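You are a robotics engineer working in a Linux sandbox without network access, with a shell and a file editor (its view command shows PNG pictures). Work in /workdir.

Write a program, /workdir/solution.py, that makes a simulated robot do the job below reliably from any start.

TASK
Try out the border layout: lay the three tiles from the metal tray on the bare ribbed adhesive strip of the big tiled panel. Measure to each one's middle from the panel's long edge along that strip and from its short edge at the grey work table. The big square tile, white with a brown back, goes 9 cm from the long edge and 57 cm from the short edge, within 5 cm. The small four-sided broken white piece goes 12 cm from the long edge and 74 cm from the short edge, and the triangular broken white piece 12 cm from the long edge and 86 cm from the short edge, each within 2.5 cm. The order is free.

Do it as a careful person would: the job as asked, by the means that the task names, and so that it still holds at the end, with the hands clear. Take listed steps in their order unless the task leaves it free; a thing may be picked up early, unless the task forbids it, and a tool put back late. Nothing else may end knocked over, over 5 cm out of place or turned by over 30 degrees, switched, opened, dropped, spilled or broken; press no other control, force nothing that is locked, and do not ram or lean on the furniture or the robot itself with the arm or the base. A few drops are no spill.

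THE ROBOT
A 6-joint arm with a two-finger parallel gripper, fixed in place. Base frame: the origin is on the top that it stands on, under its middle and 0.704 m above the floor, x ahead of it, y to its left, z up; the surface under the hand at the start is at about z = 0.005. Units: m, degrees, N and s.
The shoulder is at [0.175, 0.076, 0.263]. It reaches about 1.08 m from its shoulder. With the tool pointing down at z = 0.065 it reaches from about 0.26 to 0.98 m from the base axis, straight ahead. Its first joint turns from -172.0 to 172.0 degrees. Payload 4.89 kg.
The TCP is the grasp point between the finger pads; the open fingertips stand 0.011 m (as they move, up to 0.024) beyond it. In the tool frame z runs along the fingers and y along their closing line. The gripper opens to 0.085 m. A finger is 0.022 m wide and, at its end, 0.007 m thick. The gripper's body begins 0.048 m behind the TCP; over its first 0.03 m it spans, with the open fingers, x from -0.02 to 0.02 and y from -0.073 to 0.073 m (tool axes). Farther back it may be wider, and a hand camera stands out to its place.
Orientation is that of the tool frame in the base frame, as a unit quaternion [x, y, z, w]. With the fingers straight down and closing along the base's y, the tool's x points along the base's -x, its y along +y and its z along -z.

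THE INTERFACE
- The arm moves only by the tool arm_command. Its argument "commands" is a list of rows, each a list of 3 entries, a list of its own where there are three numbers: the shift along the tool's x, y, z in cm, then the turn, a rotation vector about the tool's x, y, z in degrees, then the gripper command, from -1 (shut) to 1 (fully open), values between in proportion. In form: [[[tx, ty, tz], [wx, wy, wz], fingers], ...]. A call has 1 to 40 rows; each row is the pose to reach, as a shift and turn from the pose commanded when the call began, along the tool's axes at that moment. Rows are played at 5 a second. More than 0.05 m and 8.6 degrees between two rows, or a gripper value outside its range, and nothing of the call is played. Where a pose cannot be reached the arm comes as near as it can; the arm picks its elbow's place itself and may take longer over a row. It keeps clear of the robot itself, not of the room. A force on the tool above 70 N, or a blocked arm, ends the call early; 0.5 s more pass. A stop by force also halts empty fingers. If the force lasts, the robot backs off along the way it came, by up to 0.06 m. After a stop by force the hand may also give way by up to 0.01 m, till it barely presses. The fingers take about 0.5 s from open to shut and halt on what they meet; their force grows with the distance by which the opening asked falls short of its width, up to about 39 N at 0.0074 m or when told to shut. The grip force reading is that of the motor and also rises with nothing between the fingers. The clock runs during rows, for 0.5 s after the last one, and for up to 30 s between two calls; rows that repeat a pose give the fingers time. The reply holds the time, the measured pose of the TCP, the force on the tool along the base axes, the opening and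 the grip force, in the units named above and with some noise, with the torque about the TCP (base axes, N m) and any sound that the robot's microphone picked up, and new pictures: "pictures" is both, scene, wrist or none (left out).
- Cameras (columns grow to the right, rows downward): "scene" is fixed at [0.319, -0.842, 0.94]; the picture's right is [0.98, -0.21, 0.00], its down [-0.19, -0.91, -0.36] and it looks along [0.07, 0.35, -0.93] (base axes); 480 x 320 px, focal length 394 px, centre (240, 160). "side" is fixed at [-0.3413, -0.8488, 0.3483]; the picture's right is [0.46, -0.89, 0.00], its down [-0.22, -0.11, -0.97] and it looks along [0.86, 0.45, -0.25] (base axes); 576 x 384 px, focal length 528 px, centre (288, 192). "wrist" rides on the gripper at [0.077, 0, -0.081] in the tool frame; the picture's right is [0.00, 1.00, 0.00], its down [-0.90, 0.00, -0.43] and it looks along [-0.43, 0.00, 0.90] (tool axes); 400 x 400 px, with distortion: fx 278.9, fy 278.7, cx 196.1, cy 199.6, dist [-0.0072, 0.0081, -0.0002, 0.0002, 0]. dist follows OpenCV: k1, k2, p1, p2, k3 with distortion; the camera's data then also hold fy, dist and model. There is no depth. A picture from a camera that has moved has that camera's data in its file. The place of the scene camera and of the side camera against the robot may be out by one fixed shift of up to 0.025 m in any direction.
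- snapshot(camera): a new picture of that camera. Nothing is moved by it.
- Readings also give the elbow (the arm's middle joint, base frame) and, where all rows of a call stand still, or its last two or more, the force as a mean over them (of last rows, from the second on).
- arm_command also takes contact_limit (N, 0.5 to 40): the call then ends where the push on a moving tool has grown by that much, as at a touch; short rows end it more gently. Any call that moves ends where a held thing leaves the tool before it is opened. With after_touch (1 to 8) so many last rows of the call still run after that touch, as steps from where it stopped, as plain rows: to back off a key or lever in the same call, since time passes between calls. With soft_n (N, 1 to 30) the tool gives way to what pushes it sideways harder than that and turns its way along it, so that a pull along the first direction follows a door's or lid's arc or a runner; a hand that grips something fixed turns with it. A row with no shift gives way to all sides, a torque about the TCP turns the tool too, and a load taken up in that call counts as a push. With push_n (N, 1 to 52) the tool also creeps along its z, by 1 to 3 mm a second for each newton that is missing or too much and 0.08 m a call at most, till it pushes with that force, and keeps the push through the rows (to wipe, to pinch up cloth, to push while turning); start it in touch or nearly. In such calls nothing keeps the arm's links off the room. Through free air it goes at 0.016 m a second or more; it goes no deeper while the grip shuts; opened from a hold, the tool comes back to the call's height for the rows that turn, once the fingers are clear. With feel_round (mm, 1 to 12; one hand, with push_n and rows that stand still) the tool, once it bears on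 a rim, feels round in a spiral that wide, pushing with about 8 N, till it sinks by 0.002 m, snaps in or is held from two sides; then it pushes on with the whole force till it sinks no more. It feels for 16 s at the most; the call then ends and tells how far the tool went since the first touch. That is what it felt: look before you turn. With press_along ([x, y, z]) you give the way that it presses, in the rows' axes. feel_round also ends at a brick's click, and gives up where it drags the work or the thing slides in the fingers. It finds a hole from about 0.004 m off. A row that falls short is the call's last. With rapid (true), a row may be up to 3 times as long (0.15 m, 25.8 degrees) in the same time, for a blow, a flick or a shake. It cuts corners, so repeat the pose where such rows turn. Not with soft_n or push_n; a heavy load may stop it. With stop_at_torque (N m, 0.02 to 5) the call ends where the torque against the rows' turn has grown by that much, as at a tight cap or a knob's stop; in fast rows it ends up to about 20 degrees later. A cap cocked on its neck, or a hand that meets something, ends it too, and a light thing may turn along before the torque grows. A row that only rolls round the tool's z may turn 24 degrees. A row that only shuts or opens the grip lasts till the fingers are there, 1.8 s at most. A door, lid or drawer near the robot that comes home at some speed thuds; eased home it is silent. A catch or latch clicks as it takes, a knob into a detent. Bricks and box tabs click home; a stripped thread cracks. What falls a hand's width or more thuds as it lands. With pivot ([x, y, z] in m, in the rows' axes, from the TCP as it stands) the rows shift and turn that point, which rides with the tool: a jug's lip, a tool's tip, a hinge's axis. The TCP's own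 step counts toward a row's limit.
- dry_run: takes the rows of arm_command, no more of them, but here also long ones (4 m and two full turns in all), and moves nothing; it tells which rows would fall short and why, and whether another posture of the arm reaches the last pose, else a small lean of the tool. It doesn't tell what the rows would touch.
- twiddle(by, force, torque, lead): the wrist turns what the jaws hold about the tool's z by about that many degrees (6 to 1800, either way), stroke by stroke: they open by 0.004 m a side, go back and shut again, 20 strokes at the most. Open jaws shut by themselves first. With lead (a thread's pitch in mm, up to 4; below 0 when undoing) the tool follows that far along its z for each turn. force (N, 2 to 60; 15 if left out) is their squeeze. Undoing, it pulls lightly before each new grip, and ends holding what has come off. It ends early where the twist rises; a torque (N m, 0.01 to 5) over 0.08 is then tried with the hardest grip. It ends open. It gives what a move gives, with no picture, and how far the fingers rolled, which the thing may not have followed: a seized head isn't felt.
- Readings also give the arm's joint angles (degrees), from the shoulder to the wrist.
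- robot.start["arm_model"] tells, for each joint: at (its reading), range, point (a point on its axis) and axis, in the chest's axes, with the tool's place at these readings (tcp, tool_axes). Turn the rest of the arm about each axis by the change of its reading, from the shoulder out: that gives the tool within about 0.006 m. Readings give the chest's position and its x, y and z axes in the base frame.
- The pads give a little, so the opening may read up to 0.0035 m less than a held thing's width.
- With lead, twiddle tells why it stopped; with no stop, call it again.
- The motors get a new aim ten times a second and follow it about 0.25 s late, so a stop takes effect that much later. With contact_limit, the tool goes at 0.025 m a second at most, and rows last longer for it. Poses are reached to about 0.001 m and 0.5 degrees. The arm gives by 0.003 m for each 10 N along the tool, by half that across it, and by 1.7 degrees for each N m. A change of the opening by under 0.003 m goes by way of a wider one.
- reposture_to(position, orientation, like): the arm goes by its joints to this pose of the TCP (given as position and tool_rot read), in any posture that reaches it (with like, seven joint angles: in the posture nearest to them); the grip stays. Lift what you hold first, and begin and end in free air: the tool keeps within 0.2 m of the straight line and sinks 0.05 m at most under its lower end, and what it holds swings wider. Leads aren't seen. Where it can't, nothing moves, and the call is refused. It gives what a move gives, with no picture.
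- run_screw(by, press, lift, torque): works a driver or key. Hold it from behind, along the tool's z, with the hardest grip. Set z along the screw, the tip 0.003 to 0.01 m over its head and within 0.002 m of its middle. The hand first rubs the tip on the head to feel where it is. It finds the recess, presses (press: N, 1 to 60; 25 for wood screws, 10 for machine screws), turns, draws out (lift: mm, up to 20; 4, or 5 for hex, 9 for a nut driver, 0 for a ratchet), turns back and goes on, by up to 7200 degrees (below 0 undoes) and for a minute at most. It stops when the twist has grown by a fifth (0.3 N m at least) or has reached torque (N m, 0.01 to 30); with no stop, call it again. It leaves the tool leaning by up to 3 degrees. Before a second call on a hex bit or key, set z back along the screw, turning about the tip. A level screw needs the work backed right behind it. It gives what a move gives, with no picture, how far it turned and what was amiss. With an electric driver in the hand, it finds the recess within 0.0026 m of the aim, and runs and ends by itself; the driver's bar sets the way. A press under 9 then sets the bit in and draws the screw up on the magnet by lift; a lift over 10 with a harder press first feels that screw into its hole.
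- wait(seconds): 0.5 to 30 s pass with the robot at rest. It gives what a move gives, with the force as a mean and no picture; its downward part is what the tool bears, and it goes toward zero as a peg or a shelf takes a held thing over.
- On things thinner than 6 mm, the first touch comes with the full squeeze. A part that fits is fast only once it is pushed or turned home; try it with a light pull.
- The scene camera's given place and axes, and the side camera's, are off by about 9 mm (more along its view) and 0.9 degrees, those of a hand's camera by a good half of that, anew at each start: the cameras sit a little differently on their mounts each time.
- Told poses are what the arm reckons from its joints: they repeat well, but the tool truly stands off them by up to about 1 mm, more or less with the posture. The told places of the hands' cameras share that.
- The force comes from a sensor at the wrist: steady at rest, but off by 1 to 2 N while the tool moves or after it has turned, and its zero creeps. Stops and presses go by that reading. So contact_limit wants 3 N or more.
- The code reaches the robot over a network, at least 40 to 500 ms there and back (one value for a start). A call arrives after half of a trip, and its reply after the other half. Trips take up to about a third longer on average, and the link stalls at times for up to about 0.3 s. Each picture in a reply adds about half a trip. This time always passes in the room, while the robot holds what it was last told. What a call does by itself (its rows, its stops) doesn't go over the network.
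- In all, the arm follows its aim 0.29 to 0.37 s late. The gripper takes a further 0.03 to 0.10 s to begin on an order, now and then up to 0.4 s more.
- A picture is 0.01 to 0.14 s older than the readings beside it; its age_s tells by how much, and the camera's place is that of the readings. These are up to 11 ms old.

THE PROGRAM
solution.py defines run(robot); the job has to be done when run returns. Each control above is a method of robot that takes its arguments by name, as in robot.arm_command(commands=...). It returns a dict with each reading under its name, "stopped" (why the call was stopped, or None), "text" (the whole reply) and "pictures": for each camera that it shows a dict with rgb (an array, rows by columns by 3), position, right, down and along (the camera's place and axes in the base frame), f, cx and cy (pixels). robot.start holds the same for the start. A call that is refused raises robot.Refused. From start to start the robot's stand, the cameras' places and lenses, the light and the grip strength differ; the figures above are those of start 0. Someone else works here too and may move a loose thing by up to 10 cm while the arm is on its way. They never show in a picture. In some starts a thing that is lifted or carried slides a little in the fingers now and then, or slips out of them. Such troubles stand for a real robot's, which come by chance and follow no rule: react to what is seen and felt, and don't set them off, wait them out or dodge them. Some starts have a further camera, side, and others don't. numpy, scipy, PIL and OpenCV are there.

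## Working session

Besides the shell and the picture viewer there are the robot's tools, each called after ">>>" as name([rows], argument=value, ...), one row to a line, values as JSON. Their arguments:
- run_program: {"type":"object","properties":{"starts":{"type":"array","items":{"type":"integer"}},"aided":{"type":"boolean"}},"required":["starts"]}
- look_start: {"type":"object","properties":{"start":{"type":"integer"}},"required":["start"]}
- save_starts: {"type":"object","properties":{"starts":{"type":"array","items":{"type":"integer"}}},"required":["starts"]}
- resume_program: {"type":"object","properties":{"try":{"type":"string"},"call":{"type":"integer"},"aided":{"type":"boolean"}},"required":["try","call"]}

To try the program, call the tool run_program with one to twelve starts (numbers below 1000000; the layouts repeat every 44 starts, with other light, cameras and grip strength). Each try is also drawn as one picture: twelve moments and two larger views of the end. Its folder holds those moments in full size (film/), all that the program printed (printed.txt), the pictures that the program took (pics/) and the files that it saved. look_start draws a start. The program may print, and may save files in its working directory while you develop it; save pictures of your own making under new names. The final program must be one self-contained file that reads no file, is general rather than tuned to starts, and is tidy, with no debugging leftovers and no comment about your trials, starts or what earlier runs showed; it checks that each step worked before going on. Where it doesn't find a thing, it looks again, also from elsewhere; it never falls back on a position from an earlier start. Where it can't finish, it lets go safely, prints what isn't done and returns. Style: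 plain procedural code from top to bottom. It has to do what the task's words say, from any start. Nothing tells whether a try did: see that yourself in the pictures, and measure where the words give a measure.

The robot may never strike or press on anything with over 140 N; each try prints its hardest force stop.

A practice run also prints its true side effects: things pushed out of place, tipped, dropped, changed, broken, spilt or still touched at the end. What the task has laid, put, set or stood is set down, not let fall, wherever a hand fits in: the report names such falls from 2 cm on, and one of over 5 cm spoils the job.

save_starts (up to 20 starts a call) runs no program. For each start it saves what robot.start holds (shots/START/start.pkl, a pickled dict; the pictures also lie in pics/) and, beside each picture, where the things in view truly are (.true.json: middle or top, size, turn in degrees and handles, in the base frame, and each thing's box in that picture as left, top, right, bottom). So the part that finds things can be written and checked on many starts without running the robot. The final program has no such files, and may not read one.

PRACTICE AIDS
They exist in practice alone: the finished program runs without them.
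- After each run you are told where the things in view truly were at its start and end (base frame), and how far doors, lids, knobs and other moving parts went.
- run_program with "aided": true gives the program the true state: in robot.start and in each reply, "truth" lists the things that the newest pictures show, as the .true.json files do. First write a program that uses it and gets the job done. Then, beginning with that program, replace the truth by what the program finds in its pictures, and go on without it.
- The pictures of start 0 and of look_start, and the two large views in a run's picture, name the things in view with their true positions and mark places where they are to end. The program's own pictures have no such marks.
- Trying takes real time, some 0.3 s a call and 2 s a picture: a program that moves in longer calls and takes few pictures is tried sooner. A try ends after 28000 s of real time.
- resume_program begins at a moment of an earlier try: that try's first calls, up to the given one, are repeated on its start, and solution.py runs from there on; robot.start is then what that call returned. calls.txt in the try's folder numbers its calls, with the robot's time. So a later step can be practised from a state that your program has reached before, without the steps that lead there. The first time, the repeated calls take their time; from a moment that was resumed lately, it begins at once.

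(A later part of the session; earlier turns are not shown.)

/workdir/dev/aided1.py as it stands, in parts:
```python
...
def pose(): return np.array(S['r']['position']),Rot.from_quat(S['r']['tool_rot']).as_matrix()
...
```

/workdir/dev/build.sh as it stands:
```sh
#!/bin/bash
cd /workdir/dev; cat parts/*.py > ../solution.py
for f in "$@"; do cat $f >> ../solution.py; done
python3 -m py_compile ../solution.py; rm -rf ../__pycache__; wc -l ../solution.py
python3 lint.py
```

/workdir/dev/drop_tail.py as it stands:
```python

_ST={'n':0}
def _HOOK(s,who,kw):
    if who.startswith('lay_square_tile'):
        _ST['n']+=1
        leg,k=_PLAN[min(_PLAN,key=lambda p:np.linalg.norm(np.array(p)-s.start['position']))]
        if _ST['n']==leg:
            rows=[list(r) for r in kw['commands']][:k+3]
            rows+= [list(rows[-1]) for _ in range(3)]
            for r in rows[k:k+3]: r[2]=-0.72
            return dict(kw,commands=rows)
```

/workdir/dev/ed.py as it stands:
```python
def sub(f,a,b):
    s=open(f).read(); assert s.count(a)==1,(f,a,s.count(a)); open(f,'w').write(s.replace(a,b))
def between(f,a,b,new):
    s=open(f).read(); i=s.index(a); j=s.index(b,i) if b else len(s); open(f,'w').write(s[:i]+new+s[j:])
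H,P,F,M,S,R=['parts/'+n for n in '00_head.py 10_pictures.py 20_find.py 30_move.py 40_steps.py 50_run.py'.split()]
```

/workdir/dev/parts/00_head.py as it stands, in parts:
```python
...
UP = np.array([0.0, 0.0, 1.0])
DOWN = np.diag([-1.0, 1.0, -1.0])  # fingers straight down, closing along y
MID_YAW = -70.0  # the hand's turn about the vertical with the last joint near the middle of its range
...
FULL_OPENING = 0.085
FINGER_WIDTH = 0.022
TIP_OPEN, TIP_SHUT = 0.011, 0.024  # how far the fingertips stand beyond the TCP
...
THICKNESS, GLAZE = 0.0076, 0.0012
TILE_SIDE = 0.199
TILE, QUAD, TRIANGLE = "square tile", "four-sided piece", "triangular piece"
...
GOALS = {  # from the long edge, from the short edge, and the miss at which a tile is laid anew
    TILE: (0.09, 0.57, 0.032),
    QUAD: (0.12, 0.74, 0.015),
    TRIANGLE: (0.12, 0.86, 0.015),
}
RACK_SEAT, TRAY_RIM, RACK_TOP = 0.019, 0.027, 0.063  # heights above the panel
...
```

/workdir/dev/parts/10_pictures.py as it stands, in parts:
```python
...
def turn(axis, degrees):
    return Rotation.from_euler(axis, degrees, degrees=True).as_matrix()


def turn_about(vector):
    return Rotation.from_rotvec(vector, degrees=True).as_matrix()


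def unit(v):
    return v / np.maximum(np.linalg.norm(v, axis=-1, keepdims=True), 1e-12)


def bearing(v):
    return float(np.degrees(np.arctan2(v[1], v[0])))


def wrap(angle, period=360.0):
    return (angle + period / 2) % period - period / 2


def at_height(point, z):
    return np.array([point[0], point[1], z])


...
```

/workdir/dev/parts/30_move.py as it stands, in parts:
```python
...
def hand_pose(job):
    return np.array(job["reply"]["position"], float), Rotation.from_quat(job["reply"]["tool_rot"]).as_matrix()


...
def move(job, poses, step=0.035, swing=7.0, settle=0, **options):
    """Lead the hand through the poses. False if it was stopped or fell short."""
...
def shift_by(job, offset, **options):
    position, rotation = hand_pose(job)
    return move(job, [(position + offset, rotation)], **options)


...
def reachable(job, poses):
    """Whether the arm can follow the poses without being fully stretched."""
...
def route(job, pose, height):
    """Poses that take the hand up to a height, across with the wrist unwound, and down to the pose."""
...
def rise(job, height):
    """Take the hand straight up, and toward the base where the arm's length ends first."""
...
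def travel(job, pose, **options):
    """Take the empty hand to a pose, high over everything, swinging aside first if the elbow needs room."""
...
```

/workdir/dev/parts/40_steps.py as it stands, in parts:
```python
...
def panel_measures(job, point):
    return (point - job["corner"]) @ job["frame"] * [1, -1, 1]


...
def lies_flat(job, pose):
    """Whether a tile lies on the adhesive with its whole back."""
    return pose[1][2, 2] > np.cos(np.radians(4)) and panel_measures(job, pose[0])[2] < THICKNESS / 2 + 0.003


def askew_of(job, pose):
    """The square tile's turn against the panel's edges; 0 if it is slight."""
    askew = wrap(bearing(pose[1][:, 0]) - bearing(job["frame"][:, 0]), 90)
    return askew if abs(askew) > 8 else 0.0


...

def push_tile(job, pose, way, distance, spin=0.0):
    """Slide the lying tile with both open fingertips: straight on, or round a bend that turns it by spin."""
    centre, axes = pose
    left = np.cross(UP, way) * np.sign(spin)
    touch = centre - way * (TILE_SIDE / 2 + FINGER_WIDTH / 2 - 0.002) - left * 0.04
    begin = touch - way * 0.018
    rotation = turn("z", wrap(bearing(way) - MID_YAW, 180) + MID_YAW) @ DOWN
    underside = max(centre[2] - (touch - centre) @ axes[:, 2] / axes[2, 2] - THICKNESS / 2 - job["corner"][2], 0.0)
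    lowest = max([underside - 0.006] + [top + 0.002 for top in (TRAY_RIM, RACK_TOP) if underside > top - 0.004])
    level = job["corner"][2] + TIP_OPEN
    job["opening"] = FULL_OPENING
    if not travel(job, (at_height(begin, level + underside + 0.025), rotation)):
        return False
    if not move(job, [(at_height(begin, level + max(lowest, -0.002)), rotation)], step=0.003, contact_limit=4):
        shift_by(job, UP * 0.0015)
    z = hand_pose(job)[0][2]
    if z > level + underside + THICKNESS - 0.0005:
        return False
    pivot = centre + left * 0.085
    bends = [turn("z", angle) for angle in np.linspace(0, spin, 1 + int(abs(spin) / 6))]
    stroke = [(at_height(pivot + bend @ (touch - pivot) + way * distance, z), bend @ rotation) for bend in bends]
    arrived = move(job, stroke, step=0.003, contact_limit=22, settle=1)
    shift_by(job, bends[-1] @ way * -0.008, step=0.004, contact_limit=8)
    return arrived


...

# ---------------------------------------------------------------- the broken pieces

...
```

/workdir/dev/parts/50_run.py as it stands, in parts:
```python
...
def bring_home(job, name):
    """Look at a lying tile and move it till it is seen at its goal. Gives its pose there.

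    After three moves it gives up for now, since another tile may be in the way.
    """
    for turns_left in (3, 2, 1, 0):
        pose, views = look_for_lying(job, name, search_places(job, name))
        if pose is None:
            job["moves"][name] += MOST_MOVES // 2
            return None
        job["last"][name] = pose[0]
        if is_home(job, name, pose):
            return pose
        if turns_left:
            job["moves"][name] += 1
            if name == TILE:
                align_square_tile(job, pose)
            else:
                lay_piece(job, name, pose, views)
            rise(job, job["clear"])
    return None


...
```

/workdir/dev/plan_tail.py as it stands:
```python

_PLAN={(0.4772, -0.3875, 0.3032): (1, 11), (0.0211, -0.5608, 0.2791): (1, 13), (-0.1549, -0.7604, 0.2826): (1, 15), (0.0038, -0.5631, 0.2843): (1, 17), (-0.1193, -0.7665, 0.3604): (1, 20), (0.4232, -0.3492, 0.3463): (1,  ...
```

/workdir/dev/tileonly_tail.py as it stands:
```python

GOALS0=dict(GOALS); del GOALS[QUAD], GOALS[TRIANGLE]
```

```bash
cd /workdir/dev; cat > e1.py <<'EOF'
from ed import *
between(S,'def push_tile','# ---------------------------------------------------------------- the broken pieces','''def push_tile(job, pose, way, shift, spin):
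    """Slide the lying tile with both open fingertips, by a shift or round a bend that turns it by spin.

    way points from the pushed edge to the tile's middle. False if the fingers find no room at that edge.
    """
    centre, axes = pose
    left = np.cross(UP, way) * np.sign(spin)
    touch = centre - way * (TILE_SIDE / 2 + FINGER_WIDTH / 2 - 0.002) - left * 0.04
    begin = touch - way * 0.014
    rotation = turn("z", wrap(bearing(way) - MID_YAW, 180) + MID_YAW) @ DOWN
    underside = max(centre[2] - (touch - centre) @ axes[:, 2] / axes[2, 2] - THICKNESS / 2 - job["corner"][2], 0.0)
    lowest = max([underside - 0.006] + [top + 0.002 for top in (TRAY_RIM, RACK_TOP) if underside > top - 0.004])
    level = job["corner"][2] + TIP_OPEN
    job["opening"] = FULL_OPENING
    if not travel(job, (at_height(begin, level + max(underside + 0.025, TRAY_RIM + 0.012)), rotation)):
        return False
    if not move(job, [(at_height(begin, level + max(lowest, -0.002)), rotation)], step=0.003, contact_limit=4):
        shift_by(job, UP * 0.0015)
    z = hand_pose(job)[0][2]
    if z > level + underside + THICKNESS - 0.0005:
        return False
    pivot = centre + left * 0.085
    bends = [turn("z", angle) for angle in np.linspace(0, spin, 1 + int(abs(spin) / 6))]
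    stroke = [(at_height(pivot + bend @ (touch - pivot) + shift, z), bend @ rotation) for bend in bends]
    move(job, stroke, step=0.003, contact_limit=22, settle=1)
    job["last"][TILE] = hand_pose(job)[0] + centre - touch
    shift_by(job, bends[-1] @ way * -0.008, step=0.004, contact_limit=8)
    return True


def align_square_tile(job, pose):
    """Push the lying tile onto the strip, square to it, or toward its goal: the first that is due and has room."""
    across, along, _ = panel_measures(job, pose[0])
    inward, leftward = GOALS[TILE][0] - across, along - GOALS[TILE][1]
    askew = askew_of(job, pose)
    crosswise, lengthwise = (turn("z", askew) @ job["frame"][:, :2] * np.sign([inward, leftward])).T
    pushes = [(crosswise, crosswise * abs(inward), 0.0),
              (lengthwise, lengthwise * abs(leftward) + crosswise * min(abs(inward), 0.3 * abs(leftward)), 0.0)]
    if askew and inward > -0.05:
        pushes.insert(0, (lengthwise, np.zeros(3), -askew))
    elif inward > -0.012 and abs(leftward) > abs(inward) and lies_flat(job, pose):
        pushes.reverse()
    for push in pushes:
        if push_tile(job, pose, *push):
            return


''')
sub(R,'''    After three moves it gives up for now, since another tile may be in the way.
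    """
    for turns_left in (3, 2, 1, 0):''','''    After a few moves it gives up for now, since another tile may be in the way.
    """
    for turns_left in range(6 if name == TILE else 3, -1, -1):''')
EOF
python3 e1.py; cat mkplan.py; python3 mkplan.py 0:1:11 1:1:13 2:1:15 3:1:12 4:1:14 5:1:16; ./build.sh debug_tail.py drop_tail.py plan_tail.py tileonly_tail.py
```

```text
from common import *
import sys
plan={}
for a in sys.argv[1:]:
    s,leg,k=map(int,a.split(':')); plan[tuple(load(s)['position'])]=(leg,k)
open('plan_tail.py','w').write(f'\n_PLAN={plan}\n')
1238 ../solution.py
```

>>> run_program(starts=[0,1,2,3,4,5], aided=true)

```text
start 0: the program ran to its end; ended at 463 s after 274 calls; force stops 0; side effects: square was dropped, not set down; picture: runs/018_start0/film.png
truly, at the start (base frame, m): square white tile middle [0.58, -0.675, 0.124], turned -99.0 degrees; third border spot on the panel top [0.286, -0.506, 0.005], turned -180.0 degrees; broken tile piece middle [0.587, -0.545, 0.02], turned 180.0 degrees; tiled panel middle [1.023, -1.172, -0.007], turned -180.0 degrees; broken tile piece middle [0.495, -0.533, 0.02], turned 180.0 degrees; tile behind the corner tile middle [0.541, -0.304, 0.008], turned -180.0 degrees; white tile middle [0.541, -0.506, 0.008], turned -180.0 degrees; front right corner tile middle [0.541, -0.102, 0.008], turned -180.0 degrees; side tray middle [0.58, -0.65, 0.04], turned -90.0 degrees; white tile middle [0.541, -0.709, 0.008], turned 180.0 degrees
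truly, at the end (base frame, m): square white tile middle [0.33, -0.774, 0.013], turned -94.0 degrees; third border spot on the panel top [0.286, -0.506, 0.005], turned -180.0 degrees; broken tile piece middle [0.588, -0.545, 0.02], turned -180.0 degrees; tiled panel middle [1.023, -1.172, -0.007], turned -180.0 degrees; broken tile piece middle [0.495, -0.533, 0.02], turned -180.0 degrees; white tile middle [0.541, -0.506, 0.008], turned -180.0 degrees; white tile middle [0.541, -0.709, 0.008], turned 180.0 degrees
Not done: the square tile does not lie at its place.

start 1: the program ran to its end; ended at 437 s after 273 calls; force stops 0; side effects: square was dropped, not set down; square white tile was let fall 14 cm into its place; picture: runs/018_start1/film.png
truly, at the start (base frame, m): square white tile middle [0.53, -0.775, 0.124], turned -99.0 degrees; third border spot on the panel top [0.236, -0.606, 0.005], turned 180.0 degrees; broken tile piece middle [0.537, -0.645, 0.02], turned 180.0 degrees; tiled panel middle [0.972, -1.272, -0.007], turned 180.0 degrees; broken tile piece middle [0.445, -0.633, 0.02], turned 180.0 degrees
truly, at the end (base frame, m): square white tile middle [0.241, -0.838, 0.008], turned -90.0 degrees; third border spot on the panel top [0.236, -0.606, 0.005], turned 180.0 degrees; broken tile piece middle [0.537, -0.645, 0.02], turned 180.0 degrees; tiled panel middle [0.972, -1.272, -0.007], turned 180.0 degrees; broken tile piece middle [0.445, -0.633, 0.02], turned 180.0 degrees; white tile middle [0.491, -0.607, 0.008], turned 180.0 degrees; white tile middle [0.491, -0.809, 0.008], turned 180.0 degrees
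Not done: the square tile does not lie at its place.

start 2: the program ran to its end; ended at 172 s after 79 calls; force stops 0; side effects: none; picture: runs/018_start2/film.png
truly, at the start (base frame, m): square white tile middle [0.53, -0.725, 0.124], turned -99.0 degrees; third border spot on the panel top [0.236, -0.556, 0.005], turned 180.0 degrees; broken tile piece middle [0.537, -0.595, 0.02], turned 180.0 degrees; tiled panel middle [0.972, -1.222, -0.007], turned 180.0 degrees; broken tile piece middle [0.445, -0.583, 0.02], turned 180.0 degrees
truly, at the end (base frame, m): square white tile middle [0.24, -0.564, 0.008], turned -91.0 degrees; third border spot on the panel top [0.236, -0.556, 0.005], turned 180.0 degrees; broken tile piece middle [0.537, -0.595, 0.02], turned 180.0 degrees; tiled panel middle [0.972, -1.222, -0.007], turned 180.0 degrees; broken tile piece middle [0.445, -0.583, 0.02], turned 180.0 degrees; white tile middle [0.491, -0.557, 0.008], turned -180.0 degrees; white tile middle [0.491, -0.759, 0.008], turned 180.0 degrees

start 3: the program ran to its end; ended at 208 s after 85 calls; force stops 0; side effects: none; picture: runs/018_start3/film.png
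truly, at the start (base frame, m): square white tile middle [0.58, -0.675, 0.124], turned -99.0 degrees; third border spot on the panel top [0.286, -0.506, 0.005], turned -180.0 degrees; broken tile piece middle [0.587, -0.545, 0.02], turned 180.0 degrees; tiled panel middle [1.023, -1.172, -0.007], turned -180.0 degrees; broken tile piece middle [0.495, -0.533, 0.02], turned 180.0 degrees
truly, at the end (base frame, m): square white tile middle [0.289, -0.514, 0.008], turned -92.0 degrees; third border spot on the panel top [0.286, -0.506, 0.005], turned -180.0 degrees; broken tile piece middle [0.587, -0.545, 0.02], turned 180.0 degrees; tiled panel middle [1.023, -1.172, -0.007], turned -180.0 degrees; broken tile piece middle [0.495, -0.533, 0.02], turned 180.0 degrees; white tile middle [0.541, -0.506, 0.008], turned -180.0 degrees

start 4: the program ran to its end; ended at 408 s after 259 calls; force stops 0; side effects: square was dropped, not set down; square white tile was let fall 14 cm into its place; picture: runs/018_start4/film.png
truly, at the start (base frame, m): square white tile middle [0.53, -0.775, 0.124], turned -99.0 degrees; third border spot on the panel top [0.236, -0.606, 0.005], turned 180.0 degrees; broken tile piece middle [0.537, -0.645, 0.02], turned 180.0 degrees; tiled panel middle [0.972, -1.272, -0.007], turned 180.0 degrees; broken tile piece middle [0.445, -0.633, 0.02], turned 180.0 degrees
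truly, at the end (base frame, m): square white tile middle [0.275, -0.812, 0.013], turned -95.0 degrees; third border spot on the panel top [0.236, -0.606, 0.005], turned 180.0 degrees; broken tile piece middle [0.537, -0.645, 0.02], turned 180.0 degrees; tiled panel middle [0.972, -1.272, -0.007], turned 180.0 degrees; broken tile piece middle [0.445, -0.633, 0.02], turned 180.0 degrees; white tile middle [0.491, -0.607, 0.008], turned 180.0 degrees; white tile middle [0.491, -0.809, 0.008], turned 180.0 degrees
Not done: the square tile does not lie at its place.

start 5: the program ran to its end; ended at 176 s after 86 calls; force stops 0; side effects: none; picture: runs/018_start5/film.png
truly, at the start (base frame, m): square white tile middle [0.53, -0.725, 0.124], turned -99.0 degrees; third border spot on the panel top [0.236, -0.556, 0.005], turned -180.0 degrees; broken tile piece middle [0.537, -0.595, 0.02], turned 180.0 degrees; tiled panel middle [0.973, -1.222, -0.007], turned -180.0 degrees; broken tile piece middle [0.445, -0.583, 0.02], turned 180.0 degrees; tile behind the corner tile middle [0.491, -0.354, 0.008], turned -180.0 degrees; front right corner tile middle [0.491, -0.152, 0.008], turned -180.0 degrees; white tile middle [0.491, -0.556, 0.008], turned -180.0 degrees
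truly, at the end (base frame, m): square white tile middle [0.24, -0.564, 0.008], turned -91.0 degrees; third border spot on the panel top [0.236, -0.556, 0.005], turned -180.0 degrees; broken tile piece middle [0.537, -0.595, 0.02], turned 180.0 degrees; tiled panel middle [0.973, -1.222, -0.007], turned -180.0 degrees; broken tile piece middle [0.445, -0.583, 0.02], turned 180.0 degrees; white tile middle [0.491, -0.556, 0.008], turned -180.0 degrees
```

```bash
cd /workdir/runs; for s in 0 1 4; do echo == $s; grep -E "push_tile|> find_lying" 018_start$s/dbg.txt | cut -c1-200 | sed 's/open.*\]//' | head -26; done
```

```text
== 0
  > find_lying square tile (([ 0.3302 -0.7745  0.0126],R[x86.3 z2.6]),0.9350) 0.3s
  > find_lying square tile (([ 0.3286 -0.7747  0.0106],R[x-94.1 z0.0]),0.9368) 0.3s
push_tile<align_square_tile 124.0 [0.451, -0.7743, 0.0534] F [0.5, -0.1, 0.4] T [0.03, 0.07, 0.01]    
push_tile<align_square_tile 125.8 [0.4512, -0.7753, 0.0451] F [0.1, 0.3, 0.7] T [-0.06, 0.01, -0.03]  stopped in row 5: the force on the tool changed by  
push_tile<align_square_tile 126.9 [0.4511, -0.7742, 0.0464] F [0.3, 0.0, -0.4] T [-0.02, 0.04, -0.01]    
  > push_tile False 0.0s
rise<push_tile 128.6 [0.4513, -0.7742, 0.1118] F [0.2, -0.1, -0.6] T [0.01, 0.03, -0.01]    
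   dry reachable<push_tile would fall short: row 8, 9, 10, 11, 12 (row 8: joint 3 at its end (1 is at the shoulder); short by 0.015 m and 8.0 degrees; no clear posture reaches t
   dry reachable<push_tile would fall short: row 11, 12, 13, 14 (row 11: joint 3 at its end (1 is at the shoulder); short by 0.018 m and 25.0 degrees; no clear posture reaches t
   dry reachable<push_tile would fall short: row 21, 22, 23 (row 21: joint 3 at its end (1 is at the shoulder); short by 0.038 m and 7.0 degrees; no clear posture reaches the la
   dry reachable<push_tile would fall short: row 23, 24, 25, 26, 27, 28 (row 23: joint 3 at its end (1 is at the shoulder); short by 0.01 m and 5.0 degrees; no clear posture rea
push_tile<align_square_tile 132.8 [0.3457, -0.8773, 0.1125] F [2.9, 1.1, -3.3] T [-0.11, 0.42, -0.1]   [('out of reach, approached ', 'row 12 (row 12: joint 
  > push_tile False 0.0s
  > find_lying square tile (([ 0.3285 -0.7743  0.0111],R[x85.9 z0.0]),0.9390) 0.3s
push_tile<align_square_tile 150.9 [0.4513, -0.7738, 0.0536] F [-0.3, 0.0, -0.1] T [0.0, -0.05, 0.01]    
push_tile<align_square_tile 152.8 [0.4517, -0.774, 0.0449] F [0.0, 0.5, 0.5] T [-0.08, 0.01, 0.0]  stopped in row 6: the force on the tool changed by  
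push_tile<align_square_tile 153.8 [0.4516, -0.7743, 0.0459] F [-0.1, 0.3, -0.2] T [-0.04, 0.0, 0.0]    
  > push_tile False 0.0s
rise<push_tile 155.6 [0.4518, -0.7741, 0.1125] F [-0.5, -0.1, -1.2] T [0.01, -0.05, -0.03]    
   dry reachable<push_tile would fall short: row 8, 9, 10, 11, 12 (row 8: joint 3 at its end (1 is at the shoulder); short by 0.015 m and 8.0 degrees; no clear posture reaches t
   dry reachable<push_tile would fall short: row 11, 12, 13, 14 (row 11: joint 3 at its end (1 is at the shoulder); short by 0.017 m and 22.0 degrees; no clear posture reaches t
   dry reachable<push_tile would fall short: row 21, 22, 23 (row 21: joint 3 at its end (1 is at the shoulder); short by 0.038 m and 7.0 degrees; no clear posture reaches the la
   dry reachable<push_tile would fall short: row 23, 24, 25, 26, 27, 28 (row 23: joint 3 at its end (1 is at the shoulder); short by 0.006 m and 3.0 degrees; no clear posture re
push_tile<align_square_tile 159.9 [0.3459, -0.8777, 0.1121] F [2.5, 1.7, -4.0] T [-0.23, 0.39, -0.1]   [('out of reach, approached ', 'row 12 (row 12: joint 
  > push_tile False 0.0s
  > find_lying square tile (([ 0.3286 -0.7745  0.0106],R[x-94.1 z0.0]),0.9376) 0.3s
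== 1
  > find_lying square tile (([ 0.2723 -0.8394  0.013 ],R[x-97.4 z2.5]),0.9350) 0.3s
  > find_lying square tile (([ 0.2715 -0.8395  0.0109],R[x-97.7 z0.0]),0.9350) 0.3s
push_tile<align_square_tile 92.2 [0.3928, -0.8384, 0.0544] F [-0.1, -0.5, 0.4] T [0.08, 0.0, 0.01]    
push_tile<align_square_tile 95.4 [0.3937, -0.8395, 0.0234] F [-0.4, 0.3, 0.0] T [-0.03, -0.06, -0.01]  stopped in row 13: the force on the tool changed b 
push_tile<align_square_tile 96.3 [0.3936, -0.8398, 0.0248] F [-0.5, 0.2, -0.7] T [-0.04, -0.07, 0.0]    
push_tile<align_square_tile 102.0 [0.3224, -0.8397, 0.0247] F [0.7, -0.5, 0.3] T [0.09, 0.1, -0.01]    
push_tile<align_square_tile 103.1 [0.3306, -0.8391, 0.0247] F [-0.8, 0.4, -0.1] T [-0.07, -0.11, 0.01]    
  > push_tile True 0.0s
  > find_lying square tile (([ 0.2405 -0.8387  0.0081],R[x-0.1 z0.0]),0.9315) 0.3s
push_tile<align_square_tile 120.0 [0.3631, -0.8391, 0.0553] F [0.1, -0.1, 0.4] T [-0.01, 0.02, 0.01]    
push_tile<align_square_tile 123.3 [0.3629, -0.8393, 0.0231] F [0.1, 0.5, 0.7] T [-0.07, 0.01, 0.01]  stopped in row 13: the force on the tool changed b  
push_tile<align_square_tile 124.2 [0.3631, -0.8393, 0.0245] F [0.1, 0.6, -0.1] T [-0.07, 0.03, -0.01]    
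  > push_tile False 0.0s
rise<push_tile 125.9 [0.363, -0.8383, 0.1127] F [-0.2, 0.1, -0.5] T [-0.01, -0.03, -0.01]    
   dry reachable<push_tile would fall short: row 4, 5, 6, 7, 8, 9, 10, 11, 12 (row 4: joint 3 at its end (1 is at the shoulder); short by 0.006 m and 3.0 degrees; no clear postu
   dry reachable<push_tile would fall short: row 10, 11, 12, 13, 14, 15 (row 10: joint 3 at its end (1 is at the shoulder); short by 0.021 m and 23.0 degrees; no clear posture r
   dry reachable<push_tile would fall short: row 18, 19, 20, 21, 22, 23 (row 18: joint 3 at its end (1 is at the shoulder); short by 0.038 m and 7.0 degrees; no clear posture re
   dry reachable<push_tile would fall short: row 18, 19, 20, 21, 22, 23, 24, 25, 26, 27, 28, 29 (row 18: joint 3 at its end (1 is at the shoulder); short by 0.006 m and 2.0 degr
push_tile<align_square_tile 128.0 [0.3104, -0.8888, 0.1127] F [2.2, -0.2, -2.4] T [0.01, 0.31, 0.05]   [('out of reach, approached ', 'row 6 (row 6: joint 3
  > push_tile False 0.0s
  > find_lying square tile (([ 0.2398 -0.8387  0.0082],R[x-0.2 z0.8]),0.8802) 0.3s
push_tile<align_square_tile 143.3 [0.3621, -0.8388, 0.0546] F [-0.2, 0.2, 0.0] T [-0.02, -0.03, -0.01]    
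push_tile<align_square_tile 146.5 [0.3624, -0.8386, 0.0232] F [0.4, 0.3, 1.1] T [-0.02, 0.08, -0.01]  stopped in row 13: the force on the tool changed b  
push_tile<align_square_tile 147.4 [0.3626, -0.8388, 0.0247] F [0.6, 0.2, -0.4] T [-0.04, 0.09, 0.0]    
  > push_tile False 0.0s
rise<push_tile 149.2 [0.3626, -0.839, 0.1125] F [0.7, 0.4, -0.5] T [-0.06, 0.11, -0.01]    
== 4
  > find_lying square tile (([ 0.2728 -0.8128  0.0118],R[x-95.2 z0.0]),0.9290) 0.2s
push_tile<align_square_tile 88.9 [0.3953, -0.8135, 0.0552] F [-0.1, 0.1, 0.5] T [-0.03, 0.0, 0.0]    
push_tile<align_square_tile 90.9 [0.3951, -0.814, 0.0449] F [0.0, -0.1, 0.9] T [0.04, 0.0, 0.02]  stopped in row 6: the force on the tool changed by  
push_tile<align_square_tile 92.0 [0.396, -0.8142, 0.0462] F [-0.3, -0.1, -0.1] T [0.01, -0.04, -0.01]    
  > push_tile False 0.0s
rise<push_tile 93.6 [0.3962, -0.814, 0.1119] F [-0.3, -0.3, -1.2] T [0.04, -0.04, -0.02]    
   dry reachable<push_tile would fall short: row 6, 7, 8, 9, 10, 11, 12 (row 6: joint 3 at its end (1 is at the shoulder); short by 0.016 m and 8.0 degrees; no clear posture rea
   dry reachable<push_tile would fall short: row 10, 11, 12, 13, 14, 15 (row 10: joint 3 at its end (1 is at the shoulder); short by 0.005 m and 4.0 degrees; no clear posture re
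   dry reachable<push_tile would fall short: row 19, 20, 21, 22, 23 (row 19: joint 3 at its end (1 is at the shoulder); short by 0.02 m and 3.0 degrees; no clear posture reaches
   dry reachable<push_tile would fall short: row 21, 22, 23, 24, 25, 26, 27, 28, 29 (row 21: joint 3 at its end (1 is at the shoulder); short by 0.015 m and 6.0 degrees; no clea
push_tile<align_square_tile 97.2 [0.3192, -0.8867, 0.1121] F [0.6, 0.7, 0.0] T [-0.09, 0.02, 0.0]   [('out of reach, approached ', 'row 9 (row 9: joint 3 at
  > push_tile False 0.0s
  > find_lying square tile (([ 0.2728 -0.8126  0.0114],R[x-95.2 z0.0]),0.9290) 0.3s
push_tile<align_square_tile 114.4 [0.3954, -0.8124, 0.0546] F [-0.1, 0.0, 0.0] T [0.0, -0.01, -0.01]    
push_tile<align_square_tile 116.3 [0.395, -0.8133, 0.0448] F [-0.2, 0.0, 0.9] T [0.06, -0.01, 0.01]  stopped in row 6: the force on the tool changed by  
push_tile<align_square_tile 117.4 [0.3949, -0.8132, 0.0456] F [0.2, 0.1, -0.1] T [0.0, 0.03, -0.01]    
  > push_tile False 0.0s
rise<push_tile 119.0 [0.395, -0.813, 0.1125] F [-0.2, -0.4, -0.4] T [0.05, -0.03, -0.02]    
   dry reachable<push_tile would fall short: row 6, 7, 8, 9, 10, 11, 12 (row 6: joint 3 at its end (1 is at the shoulder); short by 0.016 m and 8.0 degrees; no clear posture rea
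   dry reachable<push_tile would fall short: row 10, 11, 12, 13, 14, 15 (row 10: joint 3 at its end (1 is at the shoulder); short by 0.005 m and 4.0 degrees; no clear posture re
   dry reachable<push_tile would fall short: row 19, 20, 21, 22, 23 (row 19: joint 3 at its end (1 is at the shoulder); short by 0.02 m and 3.0 degrees; no clear posture reaches
   dry reachable<push_tile would fall short: row 21, 22, 23, 24, 25, 26, 27, 28, 29 (row 21: joint 3 at its end (1 is at the shoulder); short by 0.015 m and 7.0 degrees; no clea
push_tile<align_square_tile 122.6 [0.3192, -0.8858, 0.1125] F [0.5, 0.9, 0.5] T [-0.14, 0.01, -0.01]   [('out of reach, approached ', 'row 9 (row 9: joint 3
  > push_tile False 0.0s
  > find_lying square tile (([ 0.2726 -0.8126  0.0115],R[x-95.2 z0.0]),0.9312) 0.3s
push_tile<align_square_tile 140.0 [0.3962, -0.8124, 0.0539] F [-0.3, -0.2, 0.0] T [0.02, -0.04, -0.01]    
```

```bash
cd /workdir/dev; cat > e1.py <<'EOF'
from ed import *
between(S,'def push_tile','def align_square_tile','''def push_tile(job, pose, way, shift, spin):
    """Slide the lying tile with both open fingertips, by a shift or round a bend that turns it by spin.

    way points from the pushed edge to the tile's middle. False if the fingers find no room at that edge.
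    """
    centre, axes = pose
    left = np.cross(UP, way)
    touch = centre - way * TILE_SIDE / 2 - left * 0.04 * np.sign(spin)
    underside = max(centre[2] - (touch - centre) @ axes[:, 2] / axes[2, 2] - THICKNESS / 2 - job["corner"][2], 0.0)
    lowest = max([-0.002, underside - 0.006] + [top + 0.002 for top in (TRAY_RIM, RACK_TOP) if underside > top - 0.004])
    job["opening"] = FULL_OPENING
    rise(job, job["clear"])
    for lean in (0, 10, 20, 30):
        tilt = turn_about(left * lean)
        rotation = tilt @ turn("z", wrap(bearing(way) - MID_YAW, 180) + MID_YAW) @ DOWN
        begin = at_height(touch, job["corner"][2]) + tilt @ (UP * TIP_OPEN - way * FINGER_WIDTH / 2) - way * 0.012
        over = (begin + UP * max(underside + 0.025, TRAY_RIM + 0.012), rotation)
        if way @ unit(centre) > -0.5 or reachable(job, route(job, over, job["clear"])):
            break
    if not travel(job, over):
        return False
    if not move(job, [(begin + UP * lowest, rotation)], step=0.003, contact_limit=4):
        shift_by(job, UP * 0.0015)
    height = hand_pose(job)[0][2] - begin[2]
    if height > underside + THICKNESS - 0.0005:
        return False
    pivot = centre + left * 0.085 * np.sign(spin)
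    lever = begin + UP * height + way * 0.014 - pivot
    bends = [turn("z", angle) for angle in np.linspace(0, spin, 1 + int(abs(spin) / 6))]
    move(job, [(pivot + bend @ lever + shift, bend @ rotation) for bend in bends], step=0.003, contact_limit=22)
    job["last"][TILE] = hand_pose(job)[0] + centre - touch
    shift_by(job, bends[-1] @ way * -0.008, step=0.004, contact_limit=8)
    return True


''')
sub(S,'''    elif inward > -0.012 and abs(leftward) > abs(inward) and lies_flat(job, pose):''','''    elif abs(leftward) > inward and lies_flat(job, pose):''')
EOF
python3 e1.py; ./build.sh debug_tail.py drop_tail.py plan_tail.py tileonly_tail.py
```

```text
1243 ../solution.py
```

>>> run_program(starts=[0,1,4], aided=true)

```text
start 0: the program ran to its end; ended at 176 s after 82 calls; force stops 0; side effects: none; picture: runs/019_start0/film.png
truly, at the start (base frame, m): square white tile middle [0.58, -0.675, 0.124], turned -99.0 degrees; third border spot on the panel top [0.286, -0.506, 0.005], turned -180.0 degrees; broken tile piece middle [0.587, -0.545, 0.02], turned 180.0 degrees; tiled panel middle [1.023, -1.172, -0.007], turned -180.0 degrees; broken tile piece middle [0.495, -0.533, 0.02], turned 180.0 degrees; tile behind the corner tile middle [0.541, -0.304, 0.008], turned -180.0 degrees; white tile middle [0.541, -0.506, 0.008], turned -180.0 degrees; front right corner tile middle [0.541, -0.102, 0.008], turned -180.0 degrees; side tray middle [0.58, -0.65, 0.04], turned -90.0 degrees; white tile middle [0.541, -0.709, 0.008], turned 180.0 degrees
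truly, at the end (base frame, m): square white tile middle [0.289, -0.515, 0.008], turned -92.0 degrees; third border spot on the panel top [0.286, -0.506, 0.005], turned -180.0 degrees; broken tile piece middle [0.587, -0.545, 0.02], turned 180.0 degrees; tiled panel middle [1.023, -1.172, -0.007], turned -180.0 degrees; broken tile piece middle [0.495, -0.533, 0.02], turned 180.0 degrees; white tile middle [0.541, -0.506, 0.008], turned -180.0 degrees

start 1: the program ran to its end; ended at 997 s after 348 calls; force stops 0; side effects: square was dropped, not set down; square white tile was let fall 14 cm into its place; picture: runs/019_start1/film.png
truly, at the start (base frame, m): square white tile middle [0.53, -0.775, 0.124], turned -99.0 degrees; third border spot on the panel top [0.236, -0.606, 0.005], turned 180.0 degrees; broken tile piece middle [0.537, -0.645, 0.02], turned 180.0 degrees; tiled panel middle [0.972, -1.272, -0.007], turned 180.0 degrees; broken tile piece middle [0.445, -0.633, 0.02], turned 180.0 degrees
truly, at the end (base frame, m): square white tile middle [0.283, -0.612, 0.013], turned 90.0 degrees; third border spot on the panel top [0.236, -0.606, 0.005], turned 180.0 degrees; broken tile piece middle [0.537, -0.645, 0.02], turned 180.0 degrees; tiled panel middle [0.972, -1.272, -0.007], turned 180.0 degrees; broken tile piece middle [0.445, -0.633, 0.02], turned 180.0 degrees; white tile middle [0.491, -0.607, 0.008], turned 180.0 degrees; white tile middle [0.491, -0.809, 0.008], turned 180.0 degrees
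Not done: the square tile does not lie at its place.

start 4: the program ran to its end; ended at 161 s after 79 calls; force stops 0; side effects: none; picture: runs/019_start4/film.png
truly, at the start (base frame, m): square white tile middle [0.53, -0.775, 0.124], turned -99.0 degrees; third border spot on the panel top [0.236, -0.606, 0.005], turned 180.0 degrees; broken tile piece middle [0.537, -0.645, 0.02], turned 180.0 degrees; tiled panel middle [0.972, -1.272, -0.007], turned 180.0 degrees; broken tile piece middle [0.445, -0.633, 0.02], turned 180.0 degrees
truly, at the end (base frame, m): square white tile middle [0.239, -0.612, 0.008], turned -91.0 degrees; third border spot on the panel top [0.236, -0.606, 0.005], turned 180.0 degrees; broken tile piece middle [0.537, -0.645, 0.02], turned 180.0 degrees; tiled panel middle [0.972, -1.272, -0.007], turned 180.0 degrees; broken tile piece middle [0.445, -0.633, 0.02], turned 180.0 degrees; white tile middle [0.491, -0.606, 0.008], turned 180.0 degrees; white tile middle [0.491, -0.809, 0.008], turned 180.0 degrees
```

```bash
cd /workdir/runs; for s in 0 1 4; do echo == $s; grep -E "^push_tile|> push_tile|> find_lying" 019_start$s/dbg.txt | cut -c1-200 | sed 's/open.*\]//' | head -24; done
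```

```text
== 0
  > find_lying square tile (([ 0.3248 -0.7682  0.0123],R[x-94.9 z0.0]),0.9255) 0.3s
  > find_lying square tile (([ 0.3264 -0.7675  0.0135],R[x85.5 z2.3]),0.9501) 0.3s
push_tile<align_square_tile 102.4 [0.4489, -0.7676, 0.0553] F [0.0, -0.4, 0.2] T [0.07, 0.0, -0.01]    
push_tile<align_square_tile 104.4 [0.449, -0.7681, 0.0449] F [0.0, 0.3, 1.2] T [-0.05, -0.02, 0.03]  stopped in row 6: the force on the tool changed by  
push_tile<align_square_tile 105.5 [0.4493, -0.7681, 0.0458] F [0.2, 0.1, -0.1] T [-0.01, 0.01, 0.01]    
  > push_tile False 0.0s
push_tile<align_square_tile 111.9 [0.3253, -0.8882, 0.0575] F [3.3, 1.1, -3.5] T [-0.17, 0.47, -0.18]    
push_tile<align_square_tile 115.6 [0.3262, -0.8875, 0.0175] F [0.0, -0.3, -0.4] T [0.01, 0.01, -0.03]    
push_tile<align_square_tile 127.5 [0.2651, -0.6244, 0.0186] F [5.3, -9.9, 2.5] T [-0.05, -0.17, -0.52]    
push_tile<align_square_tile 129.0 [0.2637, -0.6291, 0.0171] F [-0.4, 1.0, 1.0] T [-0.03, -0.02, 0.04]    
  > push_tile True 0.1s
  > find_lying square tile (([ 0.2891 -0.5157  0.0082],R[x178.2 z0.0]),0.9189) 0.3s
push_tile<align_square_tile 148.0 [0.2876, -0.6378, 0.0557] F [0.1, 0.1, 0.3] T [-0.03, 0.03, 0.01]    
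push_tile<align_square_tile 151.7 [0.2886, -0.6381, 0.0155] F [-0.8, 0.1, 1.3] T [0.02, -0.11, 0.01]    
push_tile<align_square_tile 153.8 [0.2884, -0.6264, 0.0154] F [1.0, -11.6, -0.3] T [-0.02, 0.07, -0.47]    
push_tile<align_square_tile 155.5 [0.2888, -0.6287, 0.0154] F [0.0, -0.4, 0.9] T [-0.01, 0.04, 0.02]  stopped in row 3: the force on the tool changed by  
  > push_tile True 0.0s
  > find_lying square tile (([ 0.2892 -0.5155  0.0083],R[x88.2 z0.0]),0.9041) 0.3s
== 1
  > find_lying square tile (([ 0.2915 -0.623   0.0122],R[x175.5 z2.8]),0.6930) 5.1s
  > find_lying square tile (([ 0.2916 -0.623   0.0124],R[x175.5 z2.9]),0.6928) 10.1s
  > find_lying square tile (([ 0.2916 -0.6229  0.0123],R[x175.5 z2.7]),0.7787) 16.0s
  > find_lying square tile (([ 0.7856 -0.6071  0.0191],R[x-179.2 z1.8]),0.6220) 5.9s
  > find_lying square tile (([ 0.2894 -0.6228  0.0144],R[x-95.5 z0.0]),0.5905) 11.2s
  > find_lying square tile (([ 0.435  -0.4316  0.0346],R[x-95.9 z15.2]),0.6153) 5.1s
  > find_lying square tile (([ 0.2915 -0.6235  0.0129],R[x-4.6 z3.0]),0.6389) 9.9s
  > find_lying square tile (([ 0.2917 -0.6236  0.0124],R[x-4.6 z2.7]),0.6683) 16.7s
  > find_lying square tile (([ 0.4227 -0.8276  0.0312],R[x-90.8 z4.5]),0.2236) 4.0s
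  > find_lying square tile (([ 0.7779 -0.6082  0.0119],R[x0.1 z0.0]),0.5225) 2.2s
  > find_lying square tile (([-0.5647 -2.0463  0.0078],R[x22.7 z0.0]),0.3923) 2.2s
  > find_lying square tile (([ 0.4378 -0.4012  0.0091],R[x-177.5 z0.0]),0.5229) 3.9s
  > find_lying square tile (([ 0.3225 -0.7614  0.0467],R[x174.2 z0.0]),0.5092) 2.4s
  > find_lying square tile (([ 0.2914 -0.6231  0.0125],R[x175.5 z2.7]),0.6686) 4.7s
  > find_lying square tile (([ 0.2916 -0.6231  0.0127],R[x175.5 z2.8]),0.6594) 9.8s
  > find_lying square tile (([ 0.2916 -0.623   0.0125],R[x-94.4 z2.6]),0.7489) 14.3s
  > find_lying square tile (([ 0.2902 -0.6243  0.0097],R[x-94.9 z0.0]),0.7197) 4.8s
  > find_lying square tile (([ 0.2901 -0.6239  0.0112],R[x-95.0 z0.0]),0.6897) 9.5s
  > find_lying square tile (([ 0.2903 -0.6169  0.0128],R[x-94.6 z0.0]),0.8193) 16.4s
push_tile<align_square_tile 391.3 [0.4129, -0.6177, 0.0542] F [0.3, -1.1, 0.9] T [0.14, 0.04, 0.01]    
push_tile<align_square_tile 393.0 [0.4128, -0.6176, 0.0452] F [0.1, -0.7, 0.7] T [0.08, 0.01, 0.0]  stopped in row 6: the force on the tool changed by  
push_tile<align_square_tile 393.9 [0.4124, -0.6175, 0.0465] F [-0.2, -0.3, -0.5] T [0.03, -0.02, -0.01]    
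  > push_tile False 0.0s
push_tile<align_square_tile 399.3 [0.2913, -0.7402, 0.0554] F [4.0, -1.5, -3.2] T [0.15, 0.59, 0.15]    
== 4
  > find_lying square tile (([ 0.2829 -0.8227  0.0133],R[x-96.5 z2.7]),0.9350) 0.3s
push_tile<align_square_tile 89.2 [0.4043, -0.8232, 0.055] F [0.1, 0.0, 0.6] T [-0.01, 0.03, 0.0]    
push_tile<align_square_tile 91.1 [0.4041, -0.8234, 0.0447] F [0.0, 0.2, 1.1] T [-0.02, 0.01, 0.01]  stopped in row 6: the force on the tool changed by  
push_tile<align_square_tile 92.2 [0.4041, -0.8234, 0.0455] F [-0.1, -0.1, -0.2] T [0.01, -0.01, 0.0]    
  > push_tile False 0.0s
push_tile<align_square_tile 98.8 [0.2828, -0.941, 0.0573] F [-0.5, 1.1, 0.7] T [-0.12, -0.15, 0.02]    
push_tile<align_square_tile 102.4 [0.2831, -0.9409, 0.0188] F [-0.4, 0.0, -0.2] T [-0.01, -0.05, 0.02]    
push_tile<align_square_tile 112.7 [0.2217, -0.7193, 0.0203] F [5.6, -9.8, 3.1] T [-0.01, -0.16, -0.51]    
push_tile<align_square_tile 114.1 [0.2204, -0.721, 0.0184] F [-0.6, -0.6, 1.3] T [-0.08, -0.03, -0.06]  stopped in row 3: the force on the tool changed by  
  > push_tile True 0.0s
  > find_lying square tile (([ 0.2386 -0.6114  0.0079],R[x-1.7 z0.0]),0.9255) 0.3s
push_tile<align_square_tile 132.5 [0.2383, -0.4885, 0.055] F [0.4, 0.4, 0.6] T [-0.07, 0.09, 0.01]    
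push_tile<align_square_tile 136.3 [0.2396, -0.4889, 0.0153] F [-0.1, -0.5, 0.5] T [0.0, -0.03, -0.01]  stopped in row 14: the force on the tool changed b  
push_tile<align_square_tile 137.4 [0.2395, -0.4889, 0.0162] F [0.3, 0.2, 0.0] T [-0.02, 0.03, -0.01]    
push_tile<align_square_tile 139.4 [0.238, -0.5004, 0.0163] F [1.5, 14.2, 2.3] T [0.0, 0.06, -0.61]    
push_tile<align_square_tile 140.7 [0.2374, -0.4969, 0.0164] F [-0.2, -0.3, -0.1] T [0.05, -0.03, 0.0]    
  > push_tile True 0.0s
  > find_lying square tile (([ 0.2384 -0.6116  0.008 ],R[x-91.5 z0.0]),0.9296) 0.3s
```

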